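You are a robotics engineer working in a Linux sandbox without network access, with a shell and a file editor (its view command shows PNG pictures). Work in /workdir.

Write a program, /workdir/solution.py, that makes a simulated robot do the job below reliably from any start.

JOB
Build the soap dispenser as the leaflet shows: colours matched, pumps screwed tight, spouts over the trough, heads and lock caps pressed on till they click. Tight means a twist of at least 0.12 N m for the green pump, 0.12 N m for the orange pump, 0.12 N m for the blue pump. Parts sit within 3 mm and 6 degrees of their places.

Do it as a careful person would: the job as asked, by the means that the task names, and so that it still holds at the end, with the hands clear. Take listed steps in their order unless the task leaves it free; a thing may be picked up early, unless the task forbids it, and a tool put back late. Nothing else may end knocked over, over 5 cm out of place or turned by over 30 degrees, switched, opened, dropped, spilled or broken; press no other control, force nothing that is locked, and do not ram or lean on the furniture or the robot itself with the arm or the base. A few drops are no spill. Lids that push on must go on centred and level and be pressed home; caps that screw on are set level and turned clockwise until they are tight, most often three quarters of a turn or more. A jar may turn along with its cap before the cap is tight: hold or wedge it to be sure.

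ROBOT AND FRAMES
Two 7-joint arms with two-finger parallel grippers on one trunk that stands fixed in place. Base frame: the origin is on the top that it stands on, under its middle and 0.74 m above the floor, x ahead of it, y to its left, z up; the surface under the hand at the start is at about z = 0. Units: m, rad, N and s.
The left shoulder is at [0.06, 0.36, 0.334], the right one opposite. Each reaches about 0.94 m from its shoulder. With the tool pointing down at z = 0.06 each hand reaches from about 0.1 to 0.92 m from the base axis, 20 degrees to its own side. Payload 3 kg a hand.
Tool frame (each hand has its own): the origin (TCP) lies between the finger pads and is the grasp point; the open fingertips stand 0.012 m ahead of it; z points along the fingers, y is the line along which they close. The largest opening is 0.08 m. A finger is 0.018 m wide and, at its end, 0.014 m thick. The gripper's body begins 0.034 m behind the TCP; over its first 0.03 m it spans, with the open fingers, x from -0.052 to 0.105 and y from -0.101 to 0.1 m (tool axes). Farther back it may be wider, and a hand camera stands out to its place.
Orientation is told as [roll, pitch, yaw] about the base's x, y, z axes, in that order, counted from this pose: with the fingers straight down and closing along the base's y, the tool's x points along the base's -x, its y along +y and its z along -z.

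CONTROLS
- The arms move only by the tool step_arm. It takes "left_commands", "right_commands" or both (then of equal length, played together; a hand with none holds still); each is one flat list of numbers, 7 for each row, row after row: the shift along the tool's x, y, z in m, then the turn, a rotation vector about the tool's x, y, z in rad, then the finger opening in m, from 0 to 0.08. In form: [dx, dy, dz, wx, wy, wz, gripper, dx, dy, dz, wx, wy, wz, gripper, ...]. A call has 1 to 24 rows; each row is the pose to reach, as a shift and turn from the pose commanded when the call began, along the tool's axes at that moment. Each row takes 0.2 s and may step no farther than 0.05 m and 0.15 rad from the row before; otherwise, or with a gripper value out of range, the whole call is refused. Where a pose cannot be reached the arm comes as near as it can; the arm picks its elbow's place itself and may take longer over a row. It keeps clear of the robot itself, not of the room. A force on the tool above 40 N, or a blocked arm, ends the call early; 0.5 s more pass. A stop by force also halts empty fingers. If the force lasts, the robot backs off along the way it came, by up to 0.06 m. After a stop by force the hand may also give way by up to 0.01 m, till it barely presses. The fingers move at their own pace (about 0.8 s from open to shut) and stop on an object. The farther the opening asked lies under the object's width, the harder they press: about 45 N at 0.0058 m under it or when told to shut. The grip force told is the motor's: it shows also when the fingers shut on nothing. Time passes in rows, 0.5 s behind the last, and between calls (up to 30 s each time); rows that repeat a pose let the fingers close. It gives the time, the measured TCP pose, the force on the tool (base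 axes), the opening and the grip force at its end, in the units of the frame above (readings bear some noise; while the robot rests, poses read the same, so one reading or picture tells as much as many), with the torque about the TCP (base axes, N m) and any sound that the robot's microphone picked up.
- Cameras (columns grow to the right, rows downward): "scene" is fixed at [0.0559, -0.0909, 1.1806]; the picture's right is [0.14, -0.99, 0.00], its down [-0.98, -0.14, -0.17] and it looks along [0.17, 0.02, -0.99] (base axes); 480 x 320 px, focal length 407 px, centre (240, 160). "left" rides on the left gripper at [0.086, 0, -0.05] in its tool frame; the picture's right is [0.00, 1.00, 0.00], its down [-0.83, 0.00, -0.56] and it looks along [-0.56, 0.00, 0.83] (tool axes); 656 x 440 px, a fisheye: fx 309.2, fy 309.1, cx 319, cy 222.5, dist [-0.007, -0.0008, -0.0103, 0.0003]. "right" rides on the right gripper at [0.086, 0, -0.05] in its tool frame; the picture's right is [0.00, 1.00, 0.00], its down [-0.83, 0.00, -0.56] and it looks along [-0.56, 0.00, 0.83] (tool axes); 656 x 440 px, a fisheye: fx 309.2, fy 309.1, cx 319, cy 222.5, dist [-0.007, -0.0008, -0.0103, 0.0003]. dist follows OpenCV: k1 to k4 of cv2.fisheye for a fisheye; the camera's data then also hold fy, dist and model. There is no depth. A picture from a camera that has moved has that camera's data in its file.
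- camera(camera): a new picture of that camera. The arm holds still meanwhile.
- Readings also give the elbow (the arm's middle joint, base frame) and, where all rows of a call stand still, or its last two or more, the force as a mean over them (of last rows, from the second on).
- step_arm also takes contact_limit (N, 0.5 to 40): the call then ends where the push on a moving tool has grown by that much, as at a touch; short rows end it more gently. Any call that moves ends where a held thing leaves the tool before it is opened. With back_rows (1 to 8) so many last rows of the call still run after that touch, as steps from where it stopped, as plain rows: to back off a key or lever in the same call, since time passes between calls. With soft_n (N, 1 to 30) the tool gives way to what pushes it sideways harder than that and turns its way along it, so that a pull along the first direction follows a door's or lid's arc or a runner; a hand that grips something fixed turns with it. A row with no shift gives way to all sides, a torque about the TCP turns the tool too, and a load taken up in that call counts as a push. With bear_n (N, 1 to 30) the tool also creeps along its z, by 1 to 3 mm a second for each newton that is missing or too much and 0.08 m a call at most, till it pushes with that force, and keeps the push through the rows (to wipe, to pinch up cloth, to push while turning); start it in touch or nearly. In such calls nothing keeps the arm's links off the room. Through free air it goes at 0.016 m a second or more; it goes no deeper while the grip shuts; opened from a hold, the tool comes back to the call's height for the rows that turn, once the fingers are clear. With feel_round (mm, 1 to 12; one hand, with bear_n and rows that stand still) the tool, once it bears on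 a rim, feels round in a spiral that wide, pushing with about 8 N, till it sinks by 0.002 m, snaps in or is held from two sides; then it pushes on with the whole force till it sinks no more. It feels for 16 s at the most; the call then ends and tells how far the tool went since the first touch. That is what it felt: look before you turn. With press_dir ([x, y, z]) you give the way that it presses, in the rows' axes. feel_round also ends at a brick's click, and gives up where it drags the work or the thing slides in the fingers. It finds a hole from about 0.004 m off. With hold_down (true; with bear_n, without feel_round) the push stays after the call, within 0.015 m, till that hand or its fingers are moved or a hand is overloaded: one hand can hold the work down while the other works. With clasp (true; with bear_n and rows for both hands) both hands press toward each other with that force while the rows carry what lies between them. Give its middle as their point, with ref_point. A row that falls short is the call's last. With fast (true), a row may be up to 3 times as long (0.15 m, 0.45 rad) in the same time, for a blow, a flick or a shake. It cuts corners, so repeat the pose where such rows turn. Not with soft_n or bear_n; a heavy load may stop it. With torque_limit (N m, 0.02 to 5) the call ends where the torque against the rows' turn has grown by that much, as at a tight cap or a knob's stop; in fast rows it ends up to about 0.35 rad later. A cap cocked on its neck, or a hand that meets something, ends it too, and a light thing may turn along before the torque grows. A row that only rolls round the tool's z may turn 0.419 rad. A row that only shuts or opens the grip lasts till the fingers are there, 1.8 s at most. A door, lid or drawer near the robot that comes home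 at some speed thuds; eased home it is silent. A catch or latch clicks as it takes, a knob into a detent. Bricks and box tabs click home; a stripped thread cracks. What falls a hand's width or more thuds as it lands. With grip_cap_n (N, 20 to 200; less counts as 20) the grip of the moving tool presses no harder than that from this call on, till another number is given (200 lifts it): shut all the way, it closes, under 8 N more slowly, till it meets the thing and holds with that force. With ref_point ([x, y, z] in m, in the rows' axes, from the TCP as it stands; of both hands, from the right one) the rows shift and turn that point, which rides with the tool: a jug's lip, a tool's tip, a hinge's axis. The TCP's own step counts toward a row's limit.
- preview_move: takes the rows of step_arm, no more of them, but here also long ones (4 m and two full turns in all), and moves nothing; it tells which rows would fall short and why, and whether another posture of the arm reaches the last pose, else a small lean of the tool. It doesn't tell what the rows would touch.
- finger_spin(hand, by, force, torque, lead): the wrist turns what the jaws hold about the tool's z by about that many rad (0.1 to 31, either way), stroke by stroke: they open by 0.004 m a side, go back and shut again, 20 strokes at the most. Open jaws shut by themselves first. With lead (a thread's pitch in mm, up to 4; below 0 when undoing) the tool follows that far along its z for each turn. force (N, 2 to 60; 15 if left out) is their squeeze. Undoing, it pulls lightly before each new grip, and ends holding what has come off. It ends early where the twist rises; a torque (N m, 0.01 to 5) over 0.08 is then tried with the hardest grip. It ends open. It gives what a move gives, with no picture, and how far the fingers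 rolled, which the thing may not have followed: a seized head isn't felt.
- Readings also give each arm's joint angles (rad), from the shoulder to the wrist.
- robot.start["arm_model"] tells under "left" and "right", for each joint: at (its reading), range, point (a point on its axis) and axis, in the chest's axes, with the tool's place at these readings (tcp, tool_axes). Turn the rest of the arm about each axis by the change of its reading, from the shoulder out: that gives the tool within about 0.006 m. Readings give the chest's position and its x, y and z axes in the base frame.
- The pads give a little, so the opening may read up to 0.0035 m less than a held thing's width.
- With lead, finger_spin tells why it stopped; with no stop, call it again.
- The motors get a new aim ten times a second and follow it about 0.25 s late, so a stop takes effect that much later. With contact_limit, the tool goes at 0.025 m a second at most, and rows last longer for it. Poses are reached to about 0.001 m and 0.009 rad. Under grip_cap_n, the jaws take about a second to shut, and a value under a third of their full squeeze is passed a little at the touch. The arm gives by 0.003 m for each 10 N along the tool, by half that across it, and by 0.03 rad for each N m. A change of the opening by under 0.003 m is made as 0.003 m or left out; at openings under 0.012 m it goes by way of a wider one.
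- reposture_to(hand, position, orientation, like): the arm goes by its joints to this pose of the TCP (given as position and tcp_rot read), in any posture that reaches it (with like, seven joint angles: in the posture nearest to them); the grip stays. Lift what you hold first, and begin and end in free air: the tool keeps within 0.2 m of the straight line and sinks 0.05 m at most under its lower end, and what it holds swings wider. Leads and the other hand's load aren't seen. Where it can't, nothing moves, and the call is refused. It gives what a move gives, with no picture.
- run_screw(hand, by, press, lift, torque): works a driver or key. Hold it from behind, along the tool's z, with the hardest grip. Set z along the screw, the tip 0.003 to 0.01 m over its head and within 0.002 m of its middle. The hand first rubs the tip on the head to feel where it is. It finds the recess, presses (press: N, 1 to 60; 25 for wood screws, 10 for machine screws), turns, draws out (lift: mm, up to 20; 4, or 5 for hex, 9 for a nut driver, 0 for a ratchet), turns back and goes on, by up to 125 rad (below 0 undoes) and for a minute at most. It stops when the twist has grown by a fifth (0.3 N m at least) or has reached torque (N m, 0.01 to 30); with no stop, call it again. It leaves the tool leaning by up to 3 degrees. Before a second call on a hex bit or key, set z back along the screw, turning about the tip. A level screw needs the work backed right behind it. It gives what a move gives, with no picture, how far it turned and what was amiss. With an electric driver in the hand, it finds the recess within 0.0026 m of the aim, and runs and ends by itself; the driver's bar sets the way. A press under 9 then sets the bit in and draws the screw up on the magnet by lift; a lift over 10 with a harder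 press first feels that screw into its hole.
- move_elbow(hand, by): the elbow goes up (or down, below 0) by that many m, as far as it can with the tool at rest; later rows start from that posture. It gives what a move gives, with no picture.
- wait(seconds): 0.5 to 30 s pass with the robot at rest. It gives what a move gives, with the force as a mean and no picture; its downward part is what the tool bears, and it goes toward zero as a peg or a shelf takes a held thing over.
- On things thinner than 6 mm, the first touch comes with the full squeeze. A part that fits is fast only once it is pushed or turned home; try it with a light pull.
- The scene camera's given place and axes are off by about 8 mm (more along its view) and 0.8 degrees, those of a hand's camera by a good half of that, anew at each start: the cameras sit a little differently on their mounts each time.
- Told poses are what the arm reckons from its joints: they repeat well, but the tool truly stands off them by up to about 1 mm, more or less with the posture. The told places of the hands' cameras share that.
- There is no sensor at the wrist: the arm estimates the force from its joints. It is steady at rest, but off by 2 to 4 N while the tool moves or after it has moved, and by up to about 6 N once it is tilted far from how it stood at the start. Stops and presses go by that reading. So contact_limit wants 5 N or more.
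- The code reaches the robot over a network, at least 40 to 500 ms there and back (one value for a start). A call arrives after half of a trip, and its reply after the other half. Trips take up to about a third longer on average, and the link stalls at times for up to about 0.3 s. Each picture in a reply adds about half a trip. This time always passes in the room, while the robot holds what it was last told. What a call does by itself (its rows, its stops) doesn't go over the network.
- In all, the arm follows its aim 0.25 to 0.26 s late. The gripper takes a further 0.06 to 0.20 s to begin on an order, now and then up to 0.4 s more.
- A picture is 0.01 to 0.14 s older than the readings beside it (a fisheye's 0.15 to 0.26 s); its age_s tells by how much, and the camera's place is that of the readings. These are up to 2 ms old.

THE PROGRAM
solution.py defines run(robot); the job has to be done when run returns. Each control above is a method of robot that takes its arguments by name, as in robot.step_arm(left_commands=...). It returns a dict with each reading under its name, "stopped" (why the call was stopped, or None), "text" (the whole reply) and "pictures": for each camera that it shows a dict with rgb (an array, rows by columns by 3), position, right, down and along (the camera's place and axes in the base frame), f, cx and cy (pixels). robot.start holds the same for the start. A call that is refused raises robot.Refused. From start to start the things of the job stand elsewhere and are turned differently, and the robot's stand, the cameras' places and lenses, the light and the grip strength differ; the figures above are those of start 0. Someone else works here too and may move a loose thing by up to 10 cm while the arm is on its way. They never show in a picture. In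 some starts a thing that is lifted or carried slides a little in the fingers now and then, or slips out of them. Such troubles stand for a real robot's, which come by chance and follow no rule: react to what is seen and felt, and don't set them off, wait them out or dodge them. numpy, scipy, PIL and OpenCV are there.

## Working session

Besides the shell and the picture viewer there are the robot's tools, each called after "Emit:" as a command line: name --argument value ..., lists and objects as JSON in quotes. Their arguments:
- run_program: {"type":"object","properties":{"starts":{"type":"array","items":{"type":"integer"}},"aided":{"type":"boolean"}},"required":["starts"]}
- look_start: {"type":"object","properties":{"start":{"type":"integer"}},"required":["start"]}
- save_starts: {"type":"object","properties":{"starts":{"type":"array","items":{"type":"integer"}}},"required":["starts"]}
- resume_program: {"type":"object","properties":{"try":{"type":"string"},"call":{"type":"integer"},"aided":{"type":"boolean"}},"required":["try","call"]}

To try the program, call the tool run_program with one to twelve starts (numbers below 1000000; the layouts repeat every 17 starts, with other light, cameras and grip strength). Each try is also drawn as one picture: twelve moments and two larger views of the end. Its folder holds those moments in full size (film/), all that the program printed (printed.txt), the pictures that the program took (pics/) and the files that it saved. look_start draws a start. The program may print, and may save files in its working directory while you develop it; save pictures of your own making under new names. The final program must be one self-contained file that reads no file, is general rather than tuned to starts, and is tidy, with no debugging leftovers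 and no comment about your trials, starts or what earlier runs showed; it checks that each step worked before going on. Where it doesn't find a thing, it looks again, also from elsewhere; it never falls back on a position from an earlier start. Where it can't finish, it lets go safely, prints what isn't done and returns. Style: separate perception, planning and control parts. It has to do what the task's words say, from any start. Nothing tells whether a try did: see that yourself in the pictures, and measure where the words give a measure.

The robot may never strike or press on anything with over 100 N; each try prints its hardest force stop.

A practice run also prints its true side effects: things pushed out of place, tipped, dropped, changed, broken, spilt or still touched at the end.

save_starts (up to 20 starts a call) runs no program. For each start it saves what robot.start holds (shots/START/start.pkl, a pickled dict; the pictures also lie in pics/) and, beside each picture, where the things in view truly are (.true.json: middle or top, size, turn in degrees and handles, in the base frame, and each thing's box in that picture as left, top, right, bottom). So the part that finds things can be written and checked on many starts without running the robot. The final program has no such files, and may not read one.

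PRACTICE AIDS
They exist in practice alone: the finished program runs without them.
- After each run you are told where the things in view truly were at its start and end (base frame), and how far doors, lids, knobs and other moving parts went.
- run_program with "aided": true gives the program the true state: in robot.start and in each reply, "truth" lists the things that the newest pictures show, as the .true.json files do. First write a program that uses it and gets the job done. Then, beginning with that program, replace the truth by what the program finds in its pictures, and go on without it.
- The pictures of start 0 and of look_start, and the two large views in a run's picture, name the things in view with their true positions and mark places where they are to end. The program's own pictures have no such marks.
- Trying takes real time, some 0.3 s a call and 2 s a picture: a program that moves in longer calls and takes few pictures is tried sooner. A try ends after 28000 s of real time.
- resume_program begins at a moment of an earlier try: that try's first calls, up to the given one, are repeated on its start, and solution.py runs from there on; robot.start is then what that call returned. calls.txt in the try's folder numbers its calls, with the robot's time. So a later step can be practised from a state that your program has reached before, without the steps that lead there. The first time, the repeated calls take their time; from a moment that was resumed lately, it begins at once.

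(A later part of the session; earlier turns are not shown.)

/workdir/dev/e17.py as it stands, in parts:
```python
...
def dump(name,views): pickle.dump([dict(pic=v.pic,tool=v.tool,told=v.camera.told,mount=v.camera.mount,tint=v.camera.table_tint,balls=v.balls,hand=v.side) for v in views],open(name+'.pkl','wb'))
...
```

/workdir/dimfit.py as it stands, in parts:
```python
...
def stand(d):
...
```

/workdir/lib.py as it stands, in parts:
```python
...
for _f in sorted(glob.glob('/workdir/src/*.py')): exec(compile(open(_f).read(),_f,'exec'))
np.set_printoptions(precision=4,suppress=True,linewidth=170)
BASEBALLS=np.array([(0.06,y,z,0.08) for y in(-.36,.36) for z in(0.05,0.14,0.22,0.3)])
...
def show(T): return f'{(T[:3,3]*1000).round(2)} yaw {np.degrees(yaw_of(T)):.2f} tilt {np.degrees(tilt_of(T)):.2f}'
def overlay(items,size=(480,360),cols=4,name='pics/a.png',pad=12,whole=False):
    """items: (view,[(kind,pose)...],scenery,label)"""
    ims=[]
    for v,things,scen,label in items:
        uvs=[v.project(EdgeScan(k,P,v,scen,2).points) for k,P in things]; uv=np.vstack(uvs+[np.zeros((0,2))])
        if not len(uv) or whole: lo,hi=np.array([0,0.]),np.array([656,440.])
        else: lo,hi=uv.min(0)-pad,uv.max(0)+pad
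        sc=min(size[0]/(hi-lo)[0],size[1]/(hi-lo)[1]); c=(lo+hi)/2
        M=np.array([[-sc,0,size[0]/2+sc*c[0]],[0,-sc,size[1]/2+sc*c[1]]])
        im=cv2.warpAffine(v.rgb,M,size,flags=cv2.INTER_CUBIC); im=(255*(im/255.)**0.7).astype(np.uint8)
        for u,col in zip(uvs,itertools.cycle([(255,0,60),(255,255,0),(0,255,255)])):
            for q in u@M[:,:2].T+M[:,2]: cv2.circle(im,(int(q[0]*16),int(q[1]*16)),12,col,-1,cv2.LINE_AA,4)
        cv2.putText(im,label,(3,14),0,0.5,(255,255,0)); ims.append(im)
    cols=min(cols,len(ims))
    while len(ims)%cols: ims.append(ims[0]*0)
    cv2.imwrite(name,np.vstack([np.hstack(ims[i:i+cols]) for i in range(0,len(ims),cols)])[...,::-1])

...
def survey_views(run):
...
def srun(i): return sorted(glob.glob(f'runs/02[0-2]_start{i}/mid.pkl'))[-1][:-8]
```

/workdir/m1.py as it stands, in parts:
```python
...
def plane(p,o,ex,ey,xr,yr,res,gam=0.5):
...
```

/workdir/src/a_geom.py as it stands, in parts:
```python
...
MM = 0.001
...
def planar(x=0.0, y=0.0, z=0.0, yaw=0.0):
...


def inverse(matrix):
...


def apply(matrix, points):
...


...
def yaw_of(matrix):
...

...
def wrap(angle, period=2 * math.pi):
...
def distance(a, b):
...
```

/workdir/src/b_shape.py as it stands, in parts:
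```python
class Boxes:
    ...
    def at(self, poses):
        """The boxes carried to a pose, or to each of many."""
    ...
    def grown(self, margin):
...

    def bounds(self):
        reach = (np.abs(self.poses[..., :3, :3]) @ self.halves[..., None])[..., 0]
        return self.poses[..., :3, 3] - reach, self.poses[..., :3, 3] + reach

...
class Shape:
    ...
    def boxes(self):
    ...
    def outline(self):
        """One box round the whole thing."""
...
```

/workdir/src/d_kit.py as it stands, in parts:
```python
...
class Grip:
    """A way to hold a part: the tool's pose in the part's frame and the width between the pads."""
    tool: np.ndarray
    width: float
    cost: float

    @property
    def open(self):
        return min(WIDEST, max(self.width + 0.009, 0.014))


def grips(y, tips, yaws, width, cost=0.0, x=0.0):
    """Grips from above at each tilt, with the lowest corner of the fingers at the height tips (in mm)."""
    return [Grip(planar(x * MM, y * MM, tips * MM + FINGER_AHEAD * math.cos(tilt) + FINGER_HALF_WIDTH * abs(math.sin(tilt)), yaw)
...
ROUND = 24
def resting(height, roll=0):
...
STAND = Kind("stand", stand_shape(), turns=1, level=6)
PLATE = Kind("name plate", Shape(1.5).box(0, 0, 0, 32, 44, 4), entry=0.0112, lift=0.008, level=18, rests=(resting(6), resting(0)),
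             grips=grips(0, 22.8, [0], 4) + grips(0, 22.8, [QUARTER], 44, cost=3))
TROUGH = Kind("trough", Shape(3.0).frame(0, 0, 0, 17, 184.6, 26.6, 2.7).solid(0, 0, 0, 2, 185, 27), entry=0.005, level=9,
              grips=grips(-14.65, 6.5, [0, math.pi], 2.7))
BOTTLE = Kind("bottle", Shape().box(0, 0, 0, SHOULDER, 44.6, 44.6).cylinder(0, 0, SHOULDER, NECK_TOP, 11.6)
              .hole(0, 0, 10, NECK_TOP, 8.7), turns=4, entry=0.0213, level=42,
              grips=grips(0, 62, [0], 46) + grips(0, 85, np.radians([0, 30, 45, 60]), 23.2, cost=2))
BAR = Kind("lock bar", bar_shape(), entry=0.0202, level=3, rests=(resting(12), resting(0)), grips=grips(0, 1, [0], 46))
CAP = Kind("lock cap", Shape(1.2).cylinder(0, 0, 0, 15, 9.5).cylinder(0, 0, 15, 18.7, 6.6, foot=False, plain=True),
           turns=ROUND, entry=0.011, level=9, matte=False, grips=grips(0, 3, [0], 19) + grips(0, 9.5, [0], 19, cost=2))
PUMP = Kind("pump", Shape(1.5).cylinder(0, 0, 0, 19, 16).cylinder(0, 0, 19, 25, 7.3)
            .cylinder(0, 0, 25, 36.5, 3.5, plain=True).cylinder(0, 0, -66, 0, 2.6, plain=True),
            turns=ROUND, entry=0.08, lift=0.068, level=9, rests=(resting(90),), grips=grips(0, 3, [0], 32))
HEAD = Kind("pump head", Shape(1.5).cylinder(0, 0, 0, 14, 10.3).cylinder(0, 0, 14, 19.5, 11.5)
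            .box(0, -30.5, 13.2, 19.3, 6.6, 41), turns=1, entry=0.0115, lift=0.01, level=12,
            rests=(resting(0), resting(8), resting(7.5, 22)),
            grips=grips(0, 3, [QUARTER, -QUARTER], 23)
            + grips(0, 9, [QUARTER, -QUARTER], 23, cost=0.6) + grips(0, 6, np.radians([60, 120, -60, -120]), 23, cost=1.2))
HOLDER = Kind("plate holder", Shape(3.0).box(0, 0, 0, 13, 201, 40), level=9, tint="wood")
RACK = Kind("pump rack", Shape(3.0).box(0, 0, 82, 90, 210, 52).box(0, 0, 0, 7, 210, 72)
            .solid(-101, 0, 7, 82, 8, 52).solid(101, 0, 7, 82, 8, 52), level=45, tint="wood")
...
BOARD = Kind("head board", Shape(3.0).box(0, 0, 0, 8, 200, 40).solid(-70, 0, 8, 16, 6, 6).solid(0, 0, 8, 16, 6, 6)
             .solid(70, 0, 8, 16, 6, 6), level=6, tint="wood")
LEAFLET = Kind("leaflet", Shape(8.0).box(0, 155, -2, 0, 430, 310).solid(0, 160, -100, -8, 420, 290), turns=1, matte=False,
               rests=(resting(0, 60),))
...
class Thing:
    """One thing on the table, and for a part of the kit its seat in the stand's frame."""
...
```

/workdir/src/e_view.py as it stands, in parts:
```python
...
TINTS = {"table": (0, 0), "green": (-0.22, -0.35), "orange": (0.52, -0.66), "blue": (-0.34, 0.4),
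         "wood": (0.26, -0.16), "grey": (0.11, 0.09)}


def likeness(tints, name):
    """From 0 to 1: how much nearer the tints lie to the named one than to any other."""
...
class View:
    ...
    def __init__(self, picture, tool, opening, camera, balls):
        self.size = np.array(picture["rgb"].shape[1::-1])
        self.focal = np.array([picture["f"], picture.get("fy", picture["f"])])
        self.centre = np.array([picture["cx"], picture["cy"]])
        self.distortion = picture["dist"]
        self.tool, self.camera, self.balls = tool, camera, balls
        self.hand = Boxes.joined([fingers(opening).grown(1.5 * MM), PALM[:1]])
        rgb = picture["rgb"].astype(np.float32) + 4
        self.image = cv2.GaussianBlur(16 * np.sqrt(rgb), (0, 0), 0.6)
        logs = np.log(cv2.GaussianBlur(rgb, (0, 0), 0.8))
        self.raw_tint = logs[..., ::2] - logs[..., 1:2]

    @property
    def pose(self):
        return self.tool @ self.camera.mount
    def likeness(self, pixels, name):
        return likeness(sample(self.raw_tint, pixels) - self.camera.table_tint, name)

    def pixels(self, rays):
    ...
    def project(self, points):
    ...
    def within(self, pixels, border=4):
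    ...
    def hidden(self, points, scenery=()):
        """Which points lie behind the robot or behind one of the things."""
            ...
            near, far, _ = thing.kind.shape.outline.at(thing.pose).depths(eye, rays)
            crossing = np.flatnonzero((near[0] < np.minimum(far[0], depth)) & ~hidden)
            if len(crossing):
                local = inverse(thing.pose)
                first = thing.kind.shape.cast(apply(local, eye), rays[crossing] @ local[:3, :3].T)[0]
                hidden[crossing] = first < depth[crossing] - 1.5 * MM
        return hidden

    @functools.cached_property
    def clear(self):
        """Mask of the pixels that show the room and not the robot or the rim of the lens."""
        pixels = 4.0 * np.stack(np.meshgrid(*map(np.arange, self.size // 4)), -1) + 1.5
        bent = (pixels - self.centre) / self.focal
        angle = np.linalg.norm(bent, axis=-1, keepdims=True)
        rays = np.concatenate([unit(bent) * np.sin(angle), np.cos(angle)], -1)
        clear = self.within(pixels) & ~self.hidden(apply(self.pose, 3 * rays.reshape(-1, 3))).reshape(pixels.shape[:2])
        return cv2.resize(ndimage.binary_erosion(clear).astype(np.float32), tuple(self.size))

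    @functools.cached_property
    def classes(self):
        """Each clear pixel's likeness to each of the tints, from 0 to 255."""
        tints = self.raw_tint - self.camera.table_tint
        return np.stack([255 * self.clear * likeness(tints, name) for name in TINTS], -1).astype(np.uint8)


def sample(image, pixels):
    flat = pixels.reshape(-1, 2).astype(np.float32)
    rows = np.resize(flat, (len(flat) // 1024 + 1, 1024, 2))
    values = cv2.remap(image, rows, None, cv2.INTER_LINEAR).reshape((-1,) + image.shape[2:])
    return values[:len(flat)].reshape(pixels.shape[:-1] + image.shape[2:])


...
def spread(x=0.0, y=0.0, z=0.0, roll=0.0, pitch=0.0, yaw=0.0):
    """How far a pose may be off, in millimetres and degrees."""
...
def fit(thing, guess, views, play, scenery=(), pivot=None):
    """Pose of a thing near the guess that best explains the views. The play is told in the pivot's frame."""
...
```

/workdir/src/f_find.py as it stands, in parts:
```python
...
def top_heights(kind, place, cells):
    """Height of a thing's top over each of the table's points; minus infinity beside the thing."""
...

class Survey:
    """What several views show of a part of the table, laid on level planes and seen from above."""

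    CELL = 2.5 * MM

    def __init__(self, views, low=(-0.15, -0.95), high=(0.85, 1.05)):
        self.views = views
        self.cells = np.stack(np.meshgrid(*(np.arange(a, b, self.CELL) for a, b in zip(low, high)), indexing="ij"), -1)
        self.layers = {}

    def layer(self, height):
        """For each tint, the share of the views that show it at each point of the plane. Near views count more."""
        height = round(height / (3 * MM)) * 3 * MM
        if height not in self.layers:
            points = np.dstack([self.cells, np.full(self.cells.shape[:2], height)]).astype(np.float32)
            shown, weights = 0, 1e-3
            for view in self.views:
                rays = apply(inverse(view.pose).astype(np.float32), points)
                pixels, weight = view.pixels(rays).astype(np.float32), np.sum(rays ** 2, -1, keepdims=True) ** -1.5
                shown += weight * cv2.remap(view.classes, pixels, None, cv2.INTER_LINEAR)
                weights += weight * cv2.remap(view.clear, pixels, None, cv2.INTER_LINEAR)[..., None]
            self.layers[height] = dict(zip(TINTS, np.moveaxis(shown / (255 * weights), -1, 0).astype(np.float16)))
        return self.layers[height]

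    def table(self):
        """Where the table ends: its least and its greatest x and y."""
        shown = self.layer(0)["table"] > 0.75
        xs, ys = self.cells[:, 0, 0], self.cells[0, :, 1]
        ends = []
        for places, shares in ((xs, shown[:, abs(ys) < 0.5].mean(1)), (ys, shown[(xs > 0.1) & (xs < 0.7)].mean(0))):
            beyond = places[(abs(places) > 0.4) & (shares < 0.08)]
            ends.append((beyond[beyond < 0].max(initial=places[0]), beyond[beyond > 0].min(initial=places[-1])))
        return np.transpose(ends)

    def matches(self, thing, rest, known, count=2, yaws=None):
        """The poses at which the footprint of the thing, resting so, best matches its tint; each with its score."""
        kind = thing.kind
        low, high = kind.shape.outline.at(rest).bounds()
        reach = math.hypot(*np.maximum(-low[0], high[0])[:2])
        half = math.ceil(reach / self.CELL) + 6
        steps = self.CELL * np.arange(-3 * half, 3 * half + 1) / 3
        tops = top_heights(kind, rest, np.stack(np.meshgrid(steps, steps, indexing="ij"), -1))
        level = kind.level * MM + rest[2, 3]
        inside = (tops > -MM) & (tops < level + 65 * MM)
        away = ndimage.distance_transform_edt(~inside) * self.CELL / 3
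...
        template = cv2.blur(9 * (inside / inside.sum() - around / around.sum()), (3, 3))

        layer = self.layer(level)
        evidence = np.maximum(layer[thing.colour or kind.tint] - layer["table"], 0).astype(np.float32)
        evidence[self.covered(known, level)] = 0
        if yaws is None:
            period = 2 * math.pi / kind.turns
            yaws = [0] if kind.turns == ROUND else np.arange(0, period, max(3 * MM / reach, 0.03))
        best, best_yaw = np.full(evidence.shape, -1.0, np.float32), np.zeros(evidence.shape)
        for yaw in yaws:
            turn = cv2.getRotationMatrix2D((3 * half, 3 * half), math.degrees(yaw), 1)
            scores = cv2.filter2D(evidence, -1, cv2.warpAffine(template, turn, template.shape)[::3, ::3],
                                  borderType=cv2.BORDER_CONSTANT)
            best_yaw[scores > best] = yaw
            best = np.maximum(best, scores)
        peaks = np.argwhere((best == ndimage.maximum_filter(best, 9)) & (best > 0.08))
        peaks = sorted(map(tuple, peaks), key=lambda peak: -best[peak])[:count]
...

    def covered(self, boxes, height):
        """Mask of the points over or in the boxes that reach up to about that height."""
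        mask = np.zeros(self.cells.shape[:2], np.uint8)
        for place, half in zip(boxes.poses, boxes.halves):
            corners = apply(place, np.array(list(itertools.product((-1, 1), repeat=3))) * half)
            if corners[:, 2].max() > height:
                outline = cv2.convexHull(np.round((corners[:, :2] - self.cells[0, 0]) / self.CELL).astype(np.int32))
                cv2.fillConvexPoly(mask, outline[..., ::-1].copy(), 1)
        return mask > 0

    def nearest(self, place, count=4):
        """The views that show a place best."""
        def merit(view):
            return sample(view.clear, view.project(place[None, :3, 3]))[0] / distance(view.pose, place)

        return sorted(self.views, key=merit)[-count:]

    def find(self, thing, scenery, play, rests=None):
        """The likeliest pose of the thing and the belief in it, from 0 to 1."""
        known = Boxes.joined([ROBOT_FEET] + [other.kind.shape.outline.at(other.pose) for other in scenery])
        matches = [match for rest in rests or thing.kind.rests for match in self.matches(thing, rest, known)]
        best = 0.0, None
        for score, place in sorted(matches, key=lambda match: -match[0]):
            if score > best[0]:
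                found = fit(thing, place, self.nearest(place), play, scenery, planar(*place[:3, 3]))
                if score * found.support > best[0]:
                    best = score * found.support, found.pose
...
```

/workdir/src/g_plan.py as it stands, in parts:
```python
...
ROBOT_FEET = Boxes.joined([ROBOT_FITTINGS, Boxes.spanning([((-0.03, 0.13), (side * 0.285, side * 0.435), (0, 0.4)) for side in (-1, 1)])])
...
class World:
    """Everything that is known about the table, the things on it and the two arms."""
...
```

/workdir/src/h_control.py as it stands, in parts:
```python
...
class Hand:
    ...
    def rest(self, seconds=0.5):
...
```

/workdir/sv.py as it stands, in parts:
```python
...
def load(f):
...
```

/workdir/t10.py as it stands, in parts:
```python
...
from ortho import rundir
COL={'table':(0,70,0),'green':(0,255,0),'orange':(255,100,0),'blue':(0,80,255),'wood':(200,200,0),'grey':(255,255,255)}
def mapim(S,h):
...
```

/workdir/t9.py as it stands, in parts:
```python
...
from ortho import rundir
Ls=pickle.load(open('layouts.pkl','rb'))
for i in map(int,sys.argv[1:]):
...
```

```bash
cd /workdir && python3 - <<'E'
s=open('src/f_find.py').read()
head=s[:s.index('class Survey:')]
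body='''class Survey:
    """What several views show of a part of the table, laid on level planes and seen from above."""

    CELL = 2.5 * MM

    def __init__(self, views, low=(-0.15, -0.95), high=(0.85, 1.05)):
        self.views = views
        self.classes = [view.classes() for view in views]
        self.cells = np.stack(np.meshgrid(*(np.arange(a, b, self.CELL) for a, b in zip(low, high)), indexing="ij"), -1)
        self.layers = {}
        self.known = []

    def erase(self, boxes, tints):
        """Takes out of the views what is explained by boxes with these tints."""
        corners = boxes.grown(2 * MM).corners()
        for view, classes in zip(self.views, self.classes):
            mask = np.zeros(classes.shape[:2], np.uint8)
            for box in corners:
                if view.within(view.project(box), -60).any():
                    seams = view.project(np.linspace(box[:, None], box, 3).reshape(-1, 3))
                    cv2.fillConvexPoly(mask, cv2.convexHull(seams.round().astype(np.int32)), 1)
            mask = cv2.dilate(mask, np.ones((3, 3))) > 0
            classes[mask] *= ~np.isin(list(TINTS), tints)
        self.layers.clear()

    def know(self, things):
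        for thing in things:
            self.erase(thing.hull, [thing.tint, "grey"] + ["wood"] * (thing.tint == "orange"))
            self.known.append(thing)

    def layer(self, height):
        """For each tint, the share of the views that show it at each point of the plane. Near views count more."""
        height = round(height / (3 * MM)) * 3 * MM
        if height not in self.layers:
            points = np.dstack([self.cells, np.full(self.cells.shape[:2], height)]).astype(np.float32)
            shown = 0
            for view, classes in zip(self.views, self.classes):
                rays = apply(inverse(view.pose).astype(np.float32), points)
                pixels, weight = view.pixels(rays).astype(np.float32), np.sum(rays ** 2, -1, keepdims=True) ** -1.5
                shown += weight / 255 * cv2.remap(classes, pixels, None, cv2.INTER_LINEAR)
            self.layers[height] = dict(zip(TINTS, np.moveaxis(shown / (shown.sum(-1, keepdims=True) + 0.3), -1, 0)))
        return self.layers[height]

    def table(self):
        """Where the table ends: its least and its greatest x and y."""
        shown = self.layer(0)["table"] > 0.6
        xs, ys = self.cells[:, 0, 0], self.cells[0, :, 1]
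        ends = []
        for places, shares, low in ((xs, shown[:, abs(ys) < 0.5].mean(1), 0), (ys, shown[(xs > 0.1) & (xs < 0.7)].mean(0), -0.4)):
            bare = places[shares < 0.08]
            ends.append((bare[bare < low].max(initial=places[0]), bare[bare > 0.45].min(initial=places[-1])))
        return np.transpose(ends)

    def matches(self, thing, rest, count=2, yaws=None):
        """The poses at which the footprint of the thing, resting so, best matches its tint; each with its score."""
        kind = thing.kind
        low, high = kind.shape.outline.at(rest).bounds()
        reach = math.hypot(*np.maximum(-low[0], high[0])[:2])
        half = math.ceil(reach / self.CELL) + 6
        steps = self.CELL * np.arange(-3 * half, 3 * half + 1) / 3
        tops = top_heights(kind, rest, np.stack(np.meshgrid(steps, steps, indexing="ij"), -1))
        level = kind.level * MM + rest[2, 3]
        inside = (tops > -MM) & (tops < level + 65 * MM)
        away = ndimage.distance_transform_edt(~inside) * self.CELL / 3
        around = (away > 2 * MM) & (away < 11 * MM) & np.isinf(tops)
        template = cv2.blur(9 * (inside / inside.sum() - around / around.sum()), (3, 3))

        layer = self.layer(level)
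        evidence = np.maximum(layer[thing.tint] - layer["table"], 0)
        if yaws is None:
            period = 2 * math.pi / kind.turns
            yaws = [0] if kind.turns == ROUND else np.arange(0, period, max(3 * MM / reach, 0.03))
        best, best_yaw = np.full(evidence.shape, -1.0, np.float32), np.zeros(evidence.shape)
        for yaw in yaws:
            turn = cv2.getRotationMatrix2D((3 * half, 3 * half), math.degrees(yaw), 1)
            scores = cv2.filter2D(evidence, -1, cv2.warpAffine(template, turn, template.shape)[::3, ::3],
                                  borderType=cv2.BORDER_CONSTANT)
            best_yaw[scores > best] = yaw
            best = np.maximum(best, scores)
        peaks = np.argwhere((best == ndimage.maximum_filter(best, 9)) & (best > 0.08))
        peaks = sorted(map(tuple, peaks), key=lambda peak: -best[peak])[:count]
        return [(float(best[peak]), planar(*self.cells[peak], 0, best_yaw[peak]) @ rest) for peak in peaks]

    def nearest(self, place, count=4):
        """The views that show a place best."""
        point = apply(place, [(0, 0, 0.01)])
        views = [view for view in self.views if view.within(view.project(point))[0] and not view.hidden(point, self.known)[0]]
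        return sorted(views, key=lambda view: distance(view.pose, place))[:count] or self.views[:1]

    def find(self, thing, play, rests=None):
        """The likeliest pose of the thing and the belief in it, from 0 to 1."""
        matches = [match for rest in rests or thing.kind.rests for match in self.matches(thing, rest, 3)]
        best = 0.0, None
        for score, place in sorted(matches, key=lambda match: -match[0]):
            if score > best[0]:
                found = fit(thing, place, self.nearest(place), play, self.known, planar(*place[:3, 3]))
                if DEBUG: print('     ',thing,round(score,2),round(found.support,2),found.count,show(found.pose))
                if score * found.support > best[0]:
                    best = score * found.support, found.pose
        return best
'''
open('src/f_find.py','w').write(head+body)
s=open('src/e_view.py').read()
old=s[s.index('    @functools.cached_property\n    def classes'):s.index('def sample(')]
new='''    def classes(self):
        """Each clear pixel's share in each of the tints, from 0 to 255."""
        tints = self.raw_tint - self.camera.table_tint
        shares = np.stack([likeness(tints, name) for name in TINTS], -1)
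        return (255 * self.clear[..., None] * shares / shares.sum(-1, keepdims=True)).astype(np.uint8)


'''
s=s.replace(old,new); open('src/e_view.py','w').write(s)
s=open('src/b_shape.py').read()
s=s.replace('''    def bounds(self):''','''    def corners(self):
        local = np.array(list(itertools.product((-1, 1), repeat=3))) * self.halves[:, None]
        return local @ self.poses[:, :3, :3].swapaxes(1, 2) + self.poses[:, None, :3, 3]

    def bounds(self):''')
open('src/b_shape.py','w').write(s)
s=open('src/d_kit.py').read()
s=s.replace('''    @property
    def hull(self):
        return self.kind''','''    @property
    def tint(self):
        return self.colour or self.kind.tint

    @property
    def hull(self):
        return self.kind''')
open('src/d_kit.py','w').write(s)
E
sed -i 's/^np.set_printoptions/DEBUG=False\nnp.set_printoptions/' lib.py
cat > t16.py <<'E'
import lib
from lib import *
from t10 import mapim
Ls=pickle.load(open('layouts.pkl','rb'))
def err(i,t):
    o=[]
    for k,c,P in Ls[i]:
        if k==t.kind.name and c==t.colour:
            D=inverse(P)@t.pose; o.append((np.linalg.norm(D[:3,3])*1000,0 if t.kind.turns==ROUND else np.degrees(wrap(yaw_of(D),2*math.pi/t.kind.turns))))
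    return min(o) if o else (-1,0)
DBG=[a for a in sys.argv[1:] if not a.isdigit()]
for i in map(int,filter(str.isdigit,sys.argv[1:])):
    V=survey_views(srun(i)); lo,hi=Survey(V['high']).table(); t0=time.time(); S=Survey(V['high']+V['mid'],lo+0.01,hi-0.01); S.erase(ROBOT_FEET,['grey'])
    w=World(); L=Thing(LEAFLET); sc,P=S.matches(L,LEAFLET.rests[0],1,np.radians(np.arange(-150,-30,2)))[0]
    L.pose=fit(L,P,V['high'],spread(10,6,1,1,0.2,1.5),[],planar(*P[:3,3],yaw_of(P))).pose; w.fixtures=[L,Thing(RACK),Thing(HOLDER),Thing(BOARD)]
    out=[]; S.erase(L.hull,list(TINTS)[1:]); S.known.append(L)
    w.stand.pose=[P for k,c,P in Ls[i] if k=='stand'][0]; S.know([w.stand])
    of=lambda *K:[p for k in K for p in w.parts if p.kind is k]
    for group in (of(BAR,BOTTLE),of(PUMP,TROUGH),w.fixtures[1:2],w.fixtures[2:3],w.fixtures[3:],of(HEAD),of(PLATE),of(CAP)[:1],of(CAP)[1:]):
      for t in group:
        lib.DEBUG=t.kind.name.split()[-1] in DBG
        if lib.DEBUG: cv2.imwrite('pics/a.png',cv2.resize(mapim(S,t.kind.level*MM+t.kind.rests[0][2,3]),None,fx=2,fy=2)[...,::-1])
        b,t.pose=S.find(t,spread(3,3,0.5,0,0,1.5*(t.kind.turns<9)*(3 if t.kind in(HEAD,PLATE,BOTTLE) else 1)))
        e=err(i,t) if t.pose is not None else (-9,0)
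        out.append(f'{t.colour[:1]}{t.kind.name.split()[-1][:4]} {b:.2f}'+(f' !{e[0]:.0f}/{e[1]:.0f}' if e[0]>2.5 or abs(e[1])>2.5 else ''))
      S.know([t for t in group if t.pose is not None])
    print(i,lo,hi,f'{time.time()-t0:.0f}s',' '.join(out),flush=True)
    pickle.dump((lo,hi,[(t.kind.name,t.colour,t.pose) for t in w.things]),open(f'found{i}.pkl','wb'))
E
cat > both.sh <<'E'
#!/bin/bash
# both.sh script "args1" "args2"
export OMP_NUM_THREADS=1 OPENBLAS_NUM_THREADS=1
python3 $1 $2 > o1.txt 2>&1 & python3 $1 $3 > o2.txt 2>&1; wait; cat o1.txt o2.txt
E
chmod +x both.sh; ./both.sh t16.py "0 1 2 3" "4 5 7 8"
```

```text
0 [-0.08 -0.94] [0.75 0.64] 30s bar 0.65 gbott 0.40 obott 0.38 bbott 0.42 gpump 0.50 opump 0.47 bpump 0.45 trou 0.73 rack 0.53 hold 0.74 boar 0.47 ghead 0.58 ohead 0.55 bhead 0.33 gplat 0.11 oplat 0.26 bplat 0.08 cap 0.14 cap 0.12 !249/0
1 [-0.13 -0.49] [0.6975 1.0475] 30s bar 0.73 gbott 0.43 obott 0.23 bbott 0.47 gpump 0.49 opump 0.27 bpump 0.36 trou 0.72 rack 0.48 hold 0.67 boar 0.61 ghead 0.14 !386/-177 ohead 0.56 bhead 0.63 gplat 0.10 !14/-0 oplat 0.35 !6/1 bplat 0.31 cap 0.19 !344/0 cap 0.15
2 [-0.0825 -0.8425] [0.7475 0.74  ] 30s bar 0.73 gbott 0.20 !1/39 obott 0.48 bbott 0.34 gpump 0.49 opump 0.44 bpump 0.41 trou 0.60 rack 0.40 hold 0.65 boar 0.40 ghead 0.52 ohead 0.50 bhead 0.69 gplat 0.30 !6/1 oplat 0.25 !6/0 bplat 0.16 !2/-3 cap 0.16 !211/0 cap 0.15
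3 [-0.085 -0.95 ] [0.7475 0.54  ] 27s bar 0.60 !3/1 gbott 0.50 obott 0.20 bbott 0.30 gpump 0.46 opump 0.51 !3/0 bpump 0.39 !3/0 trou 0.63 rack 0.68 hold 0.62 boar 0.48 ghead 0.56 ohead 0.27 bhead 0.58 gplat 0.25 oplat 0.26 bplat 0.27 cap 0.18 !378/0 cap 0.17
4 [-0.085 -0.94 ] [0.7475 0.64  ] 30s bar 0.61 gbott 0.45 obott 0.30 bbott 0.53 gpump 0.53 opump 0.45 bpump 0.48 trou 0.74 rack 0.48 hold 0.66 boar 0.43 ghead 0.54 ohead 0.44 !1/-3 bhead 0.70 gplat 0.22 !6/-1 oplat 0.34 bplat 0.15 !5/1 cap 0.14 !319/0 cap 0.11
5 [-0.085 -0.84 ] [0.7475 0.74  ] 29s bar 0.64 gbott 0.44 obott 0.39 bbott 0.41 gpump 0.47 opump 0.49 bpump 0.41 trou 0.70 rack 0.55 hold 0.58 boar 0.55 ghead 0.57 ohead 0.57 bhead 0.57 gplat 0.22 oplat 0.30 !3/-0 bplat 0.18 cap 0.16 cap 0.09 !383/0
7 [-0.085  -0.8925] [0.7475 0.69  ] 30s bar 0.64 gbott 0.33 !1/-4 obott 0.30 bbott 0.34 !3/2 gpump 0.60 opump 0.45 bpump 0.50 trou 0.44 rack 0.53 hold 0.54 boar 0.33 ghead 0.32 ohead 0.21 bhead 0.36 gplat 0.14 !7/1 oplat 0.17 !9/2 bplat 0.03 !8/-0 cap 0.16 cap 0.15 !70/0
8 [-0.0825 -0.95  ] [0.7475 0.54  ] 27s bar 0.61 gbott 0.42 obott 0.37 bbott 0.53 gpump 0.57 opump 0.61 bpump 0.51 trou 0.82 rack 0.64 hold 0.67 boar 0.37 ghead 0.51 ohead 0.44 bhead 0.67 gplat 0.47 !5/0 oplat 0.39 bplat 0.16 !6/-0 cap 0.30 !456/0 cap 0.09
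```

```bash
cd /workdir && ./both.sh t16.py "2 bottle cap" "1 head" | cut -c1-150
```

```text
      green bottle 0.58 0.34 931 [ 96.93 216.72   0.41] yaw -6.42 tilt 0.00
      orange bottle 0.8 0.59 661 [389.8  296.98   0.52] yaw 0.08 tilt 0.00
      blue bottle 0.66 0.52 865 [439.05 411.32   0.19] yaw 47.50 tilt 0.00
      lock cap 0.27 0.61 533 [177.74 -58.41  -0.36] yaw 0.00 tilt 0.00
      lock cap 0.2 0.74 502 [128.09 147.47   0.98] yaw 0.00 tilt 0.00
      lock cap 0.2 0.74 502 [128.09 147.47   0.98] yaw 0.00 tilt 0.00
2 [-0.0825 -0.8425] [0.7475 0.74  ] 27s bar 0.73 gbott 0.20 !1/39 obott 0.48 bbott 0.34 gpump 0.49 opump 0.44 bpump 0.41 trou 0.60 rack 0.40 hold 0.65
      green pump head 0.49 0.24 398 [153.07 486.37   7.36] yaw -168.45 tilt 22.00
      green pump head 0.48 0.29 569 [159.44 517.4    7.8 ] yaw 2.18 tilt 22.00
      green pump head 0.48 0.14 176 [155.31 478.14  -0.08] yaw 176.45 tilt 0.00
      green pump head 0.47 0.26 688 [160.61 489.92   8.28] yaw -176.66 tilt 0.00
      green pump head 0.46 0.22 169 [149.43 517.7   -0.01] yaw 0.45 tilt 0.00
      green pump head 0.46 0.26 809 [159.41 510.73   7.8 ] yaw 1.50 tilt 0.00
      green pump head 0.21 0.45 903 [ 25.75 155.    -0.08] yaw 179.13 tilt 0.00
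      green pump head 0.15 0.34 897 [ 28.09 149.76   7.55] yaw 179.50 tilt 0.00
      green pump head 0.15 0.34 861 [ 28.33 147.81   6.95] yaw -173.17 tilt 22.00
      orange pump head 0.77 0.74 911 [153.08 143.01  -1.22] yaw -5.93 tilt 0.00
      orange pump head 0.64 0.31 489 [157.28 554.46   7.76] yaw 179.36 tilt 22.00
      orange pump head 0.63 0.48 868 [153.35 145.2    7.13] yaw -5.69 tilt 22.00
      orange pump head 0.61 0.28 158 [151.16 559.14   0.01] yaw 167.29 tilt 0.00
      orange pump head 0.6 0.53 903 [152.54 142.87   6.91] yaw -6.07 tilt 0.00
      orange pump head 0.6 0.37 495 [157.39 586.85   7.84] yaw 1.36 tilt 22.00
      orange pump head 0.59 0.28 826 [157.03 560.82   8.1 ] yaw -179.83 tilt 0.00
      blue pump head 0.88 0.72 927 [471.31 -31.15  -0.77] yaw -130.92 tilt 0.00
      blue pump head 0.84 0.48 910 [473.55 -33.79   7.44] yaw -131.03 tilt 22.00
      blue pump head 0.83 0.47 929 [469.57 -29.84   5.66] yaw -131.75 tilt 0.00
1 [-0.13 -0.49] [0.6975 1.0475] 27s bar 0.73 gbott 0.43 obott 0.23 bbott 0.47 gpump 0.49 opump 0.27 bpump 0.36 trou 0.72 rack 0.48 hold 0.67 boar 0.61
```

```bash
cd /workdir && cat > t17.py <<'E'
from lib import *
Ls=pickle.load(open('layouts.pkl','rb')); KINDS={k.name:k for k in list(globals().values()) if isinstance(k,Kind)}
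it=[]
for a in sys.argv[1:]:
    i,name,col=a.split(':'); i=int(i); V=survey_views(srun(i)); S=Survey(V['high']+V['mid'],(0,0),(0.01,0.01))
    k,c,P=[x for x in Ls[i] if name in x[0] and x[1]==col][0]; t=Thing(KINDS[k],c,pose=P)
    it+=[(v,[(t,P)],[],f'{a} {distance(v.pose,P):.2f}') for v in (S.nearest(P)*4)[:4]]
overlay(it,(300,230),pad=14)
E
python3 t17.py 1:head:green 2:bottle:green 4:cap: 7:plate:blue
```

```text
(no output)
```

View /workdir/pics/a.png

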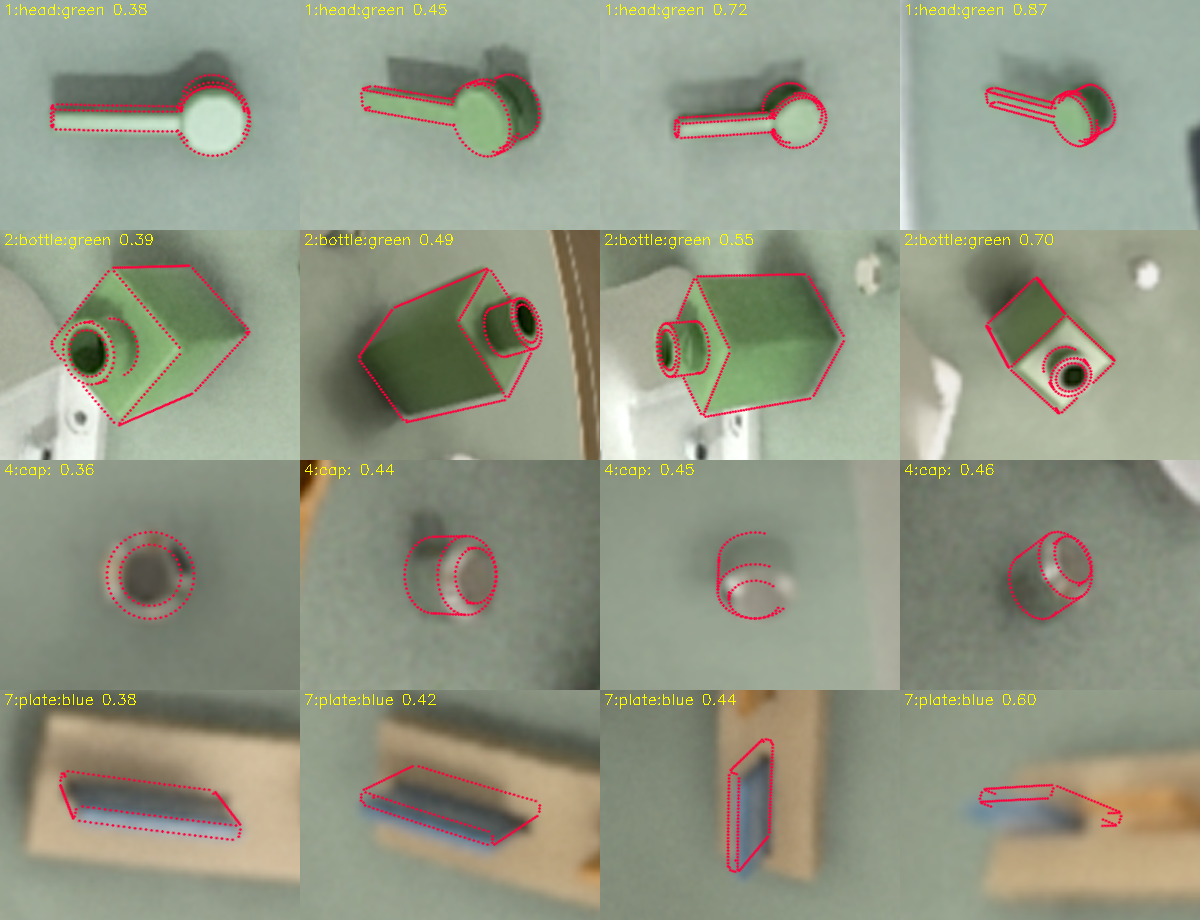

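```bash
cd /workdir && python3 - <<'E'
s=open('src/e_view.py').read()
s=s.replace('''        self.raw_tint = logs[..., ::2] - logs[..., 1:2]
''','''        self.raw_tint = logs[..., ::2] - logs[..., 1:2]
        grey = cv2.cvtColor(picture["rgb"], cv2.COLOR_RGB2GRAY)
        self.glare = np.clip((logs.mean(2) - np.log(cv2.medianBlur(grey, 71) + np.float32(4)) - 0.12) / 0.15, 0, 1)
''')
s=s.replace('''        return likeness(sample(self.raw_tint, pixels) - self.camera.table_tint, name)
''','''        """From 0 to 1: how well the pixels agree with a colour. Glare washes out any colour."""
        return np.maximum(likeness(sample(self.raw_tint, pixels) - self.camera.table_tint, name), 0.6 * sample(self.glare, pixels))
''')
old=s[s.index('        shares = np.stack([likeness'):s.index('def sample(')]
new='''        shares = {name: likeness(tints, name) for name in TINTS}
        shares["glare"] = shares["table"] * self.glare
        shares["table"] -= shares["glare"]
        shares = np.stack([shares[name] for name in CLASSES], -1)
        return (255 * self.clear[..., None] * shares / shares.sum(-1, keepdims=True)).astype(np.uint8)


'''
s=s.replace(old,new)
s=s.replace('''"grey": (0.11, 0.09)}
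''','''"grey": (0.11, 0.09)}
CLASSES = [*TINTS, "glare"]
''')
open('src/e_view.py','w').write(s)
s=open('src/f_find.py').read()
s=s.replace('np.isin(list(TINTS), tints)','np.isin(CLASSES, tints)').replace('dict(zip(TINTS, np.move','dict(zip(CLASSES, np.move')
s=s.replace('[thing.tint, "grey"] +','[thing.tint, "grey", "glare"] +')
s=s.replace('np.maximum(layer[thing.tint] - layer["table"], 0)','np.maximum(layer[thing.tint] + 0.7 * layer["glare"] - layer["table"], 0)')
s=s.replace('''    def nearest(self''','''    def shows(self, thing, place):
        """The share of the thing's tint along its middle line, were it at the place."""
        low, high = thing.kind.shape.outline.bounds()
        points = apply(place, np.linspace((0.8 * low[0, 0], 0, 0), (0.8 * high[0, 0], 0, 0), 12))
        layer = self.layer(place[2, 3] + thing.kind.level * MM)[thing.tint]
        return ndimage.map_coordinates(layer, ((points[:, :2] - self.cells[0, 0]) / self.CELL).T, order=1).mean()

    def nearest(self''')
open('src/f_find.py','w').write(s)
s=open('src/d_kit.py').read()
s=s.replace('turns=ROUND, entry=0.011, level=9,','turns=ROUND, entry=0.011, level=18,').replace('lift=0.008, level=18, rests=(resting(6), resting(0))','lift=0.008, level=27')
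s=s.replace('lift=0.01, level=12,','lift=0.01, level=15,')
open('src/d_kit.py','w').write(s)
s=open('t16.py').read()
s=s.replace("of(HEAD),of(PLATE),","of(PLATE),of(HEAD),").replace("list(TINTS)[1:]","CLASSES[1:]").replace("['grey']","['grey','glare']")
s=s.replace("        b,t.pose=S.find(","""        if t.kind is PLATE: b,t.pose=max([(S.shows(t,P),P) for x in(-0.07,0,0.07) for P in[w.fixtures[2].pose@planar(x,0,0.006)]],key=lambda a:a[0]); print('    ',[round(float(S.shows(t,w.fixtures[2].pose@planar(x,0,0.006))),2) for x in(-0.07,0,0.07)],end='')
        else: b,t.pose=S.find(""")
open('t16.py','w').write(s)
s=open('t10.py').read().replace("'grey':(255,255,255)","'grey':(255,255,255),'glare':(255,0,255)"); open('t10.py','w').write(s)
E
./both.sh t16.py "0 1 2 3" "4 5 7 8"
```

```text
     [0.0, 0.0, 0.0]     [0.0, 0.0, 0.0]     [0.0, 0.0, 0.0]0 [-0.0775 -0.94  ] [0.75 0.64] 25s bar 0.65 gbott 0.40 obott 0.38 bbott 0.42 gpump 0.50 opump 0.47 bpump 0.46 trou 0.73 rack 0.53 hold 0.74 boar 0.48 gplat 0.00 !496/23 oplat 0.00 !564/23 bplat 0.00 !770/23 ghead 0.61 ohead 0.57 bhead 0.31 cap 0.15 !1018/0 cap 0.21
     [0.89, 0.01, 0.02]     [0.01, 0.98, 0.0]     [0.0, 0.0, 0.73]1 [-0.1275 -0.49  ] [0.6975 1.0475] 24s bar 0.73 gbott 0.43 obott 0.24 bbott 0.48 gpump 0.48 opump 0.27 bpump 0.36 trou 0.73 rack 0.48 hold 0.67 boar 0.61 gplat 0.89 oplat 0.98 bplat 0.73 ghead 0.19 !649/99 ohead 0.55 bhead 0.64 cap 0.32 cap 0.20 !344/0
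     [0.0, 0.0, 0.0]     [0.0, 0.0, 0.0]     [0.0, 0.0, 0.0]2 [-0.0825 -0.8425] [0.7475 0.74  ] 25s bar 0.73 gbott 0.30 obott 0.48 bbott 0.34 gpump 0.49 opump 0.44 bpump 0.42 trou 0.60 rack 0.40 hold 0.65 boar 0.40 gplat 0.00 !611/-5 oplat 0.00 !612/-5 bplat 0.00 !752/-5 ghead 0.54 ohead 0.52 bhead 0.72 cap 0.31 cap 0.29 !211/0
     [0.0, 0.0, 0.0]     [0.0, 0.0, 0.0]     [0.0, 0.0, 0.0]3 [-0.085 -0.95 ] [0.7475 0.54  ] 25s bar 0.61 !3/1 gbott 0.50 obott 0.21 bbott 0.30 gpump 0.46 opump 0.52 !3/0 bpump 0.39 !3/0 trou 0.63 rack 0.65 hold 0.62 boar 0.48 gplat 0.00 !497/4 oplat 0.00 !563/4 bplat 0.00 !630/4 ghead 0.55 ohead 0.30 bhead 0.60 cap 0.49 !378/0 cap 0.24
     [0.0, 0.0, 0.0]     [0.0, 0.0, 0.04]     [0.0, 0.0, 0.0]4 [-0.085 -0.94 ] [0.7475 0.64  ] 26s bar 0.61 gbott 0.46 obott 0.30 bbott 0.52 gpump 0.54 opump 0.45 bpump 0.49 trou 0.74 rack 0.48 hold 0.66 boar 0.43 gplat 0.00 !496/-19 oplat 0.04 !562/-19 bplat 0.00 !769/-19 ghead 0.56 ohead 0.43 bhead 0.70 cap 0.23 !368/0 cap 0.14 !701/0
     [0.88, 0.01, 0.01]     [0.0, 0.95, 0.0]     [0.0, 0.0, 0.77]5 [-0.0825 -0.84  ] [0.7475 0.74  ] 24s bar 0.64 gbott 0.45 obott 0.38 bbott 0.41 gpump 0.48 opump 0.48 bpump 0.41 trou 0.70 rack 0.55 hold 0.58 boar 0.55 gplat 0.88 oplat 0.95 bplat 0.77 ghead 0.61 ohead 0.58 bhead 0.62 cap 0.19 !235/0 cap 0.18 !125/0
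     [0.0, 0.0, 0.0]     [0.0, 0.0, 0.0]     [0.0, 0.0, 0.0]7 [-0.0825 -0.8925] [0.7475 0.69  ] 25s bar 0.64 gbott 0.33 !1/-4 obott 0.30 bbott 0.31 !3/1 gpump 0.60 opump 0.45 bpump 0.51 trou 0.44 rack 0.53 hold 0.54 boar 0.33 gplat 0.00 !602/10 oplat 0.00 !671/10 bplat 0.00 !741/10 ghead 0.32 ohead 0.21 bhead 0.38 cap 0.27 cap 0.27 !70/0
     [0.0, 0.0, 0.0]     [0.0, 0.0, 0.0]     [0.0, 0.0, 0.0]8 [-0.08 -0.95] [0.7475 0.54  ] 25s bar 0.67 gbott 0.42 obott 0.37 bbott 0.53 gpump 0.57 opump 0.61 bpump 0.51 trou 0.82 rack 0.68 hold 0.68 boar 0.37 gplat 0.00 !493/11 oplat 0.00 !701/11 bplat 0.00 !770/11 ghead 0.52 ohead 0.44 bhead 0.70 cap 0.36 cap 0.30 !456/0
```

```bash
cd /workdir && cat > t18.py <<'E'
from lib import *
from t10 import COL
ims=[]
for i,ks in ((1,(0,3,5)),(4,(0,2,6))):
    V=survey_views(srun(i))['mid']
    for k in ks:
        v=V[k]; c=v.classes()/255.; m=sum(c[...,j,None]*np.array(COL[n]) for j,n in enumerate(CLASSES)).astype(np.uint8)
        ims.append(np.vstack([v.rgb,m]))
cv2.imwrite('pics/a.png',cv2.resize(np.vstack([np.hstack(ims[:3]),np.hstack(ims[3:])]),None,fx=0.8,fy=0.8,interpolation=cv2.INTER_AREA)[...,::-1])
E
python3 t18.py
```

```text
(no output)
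```

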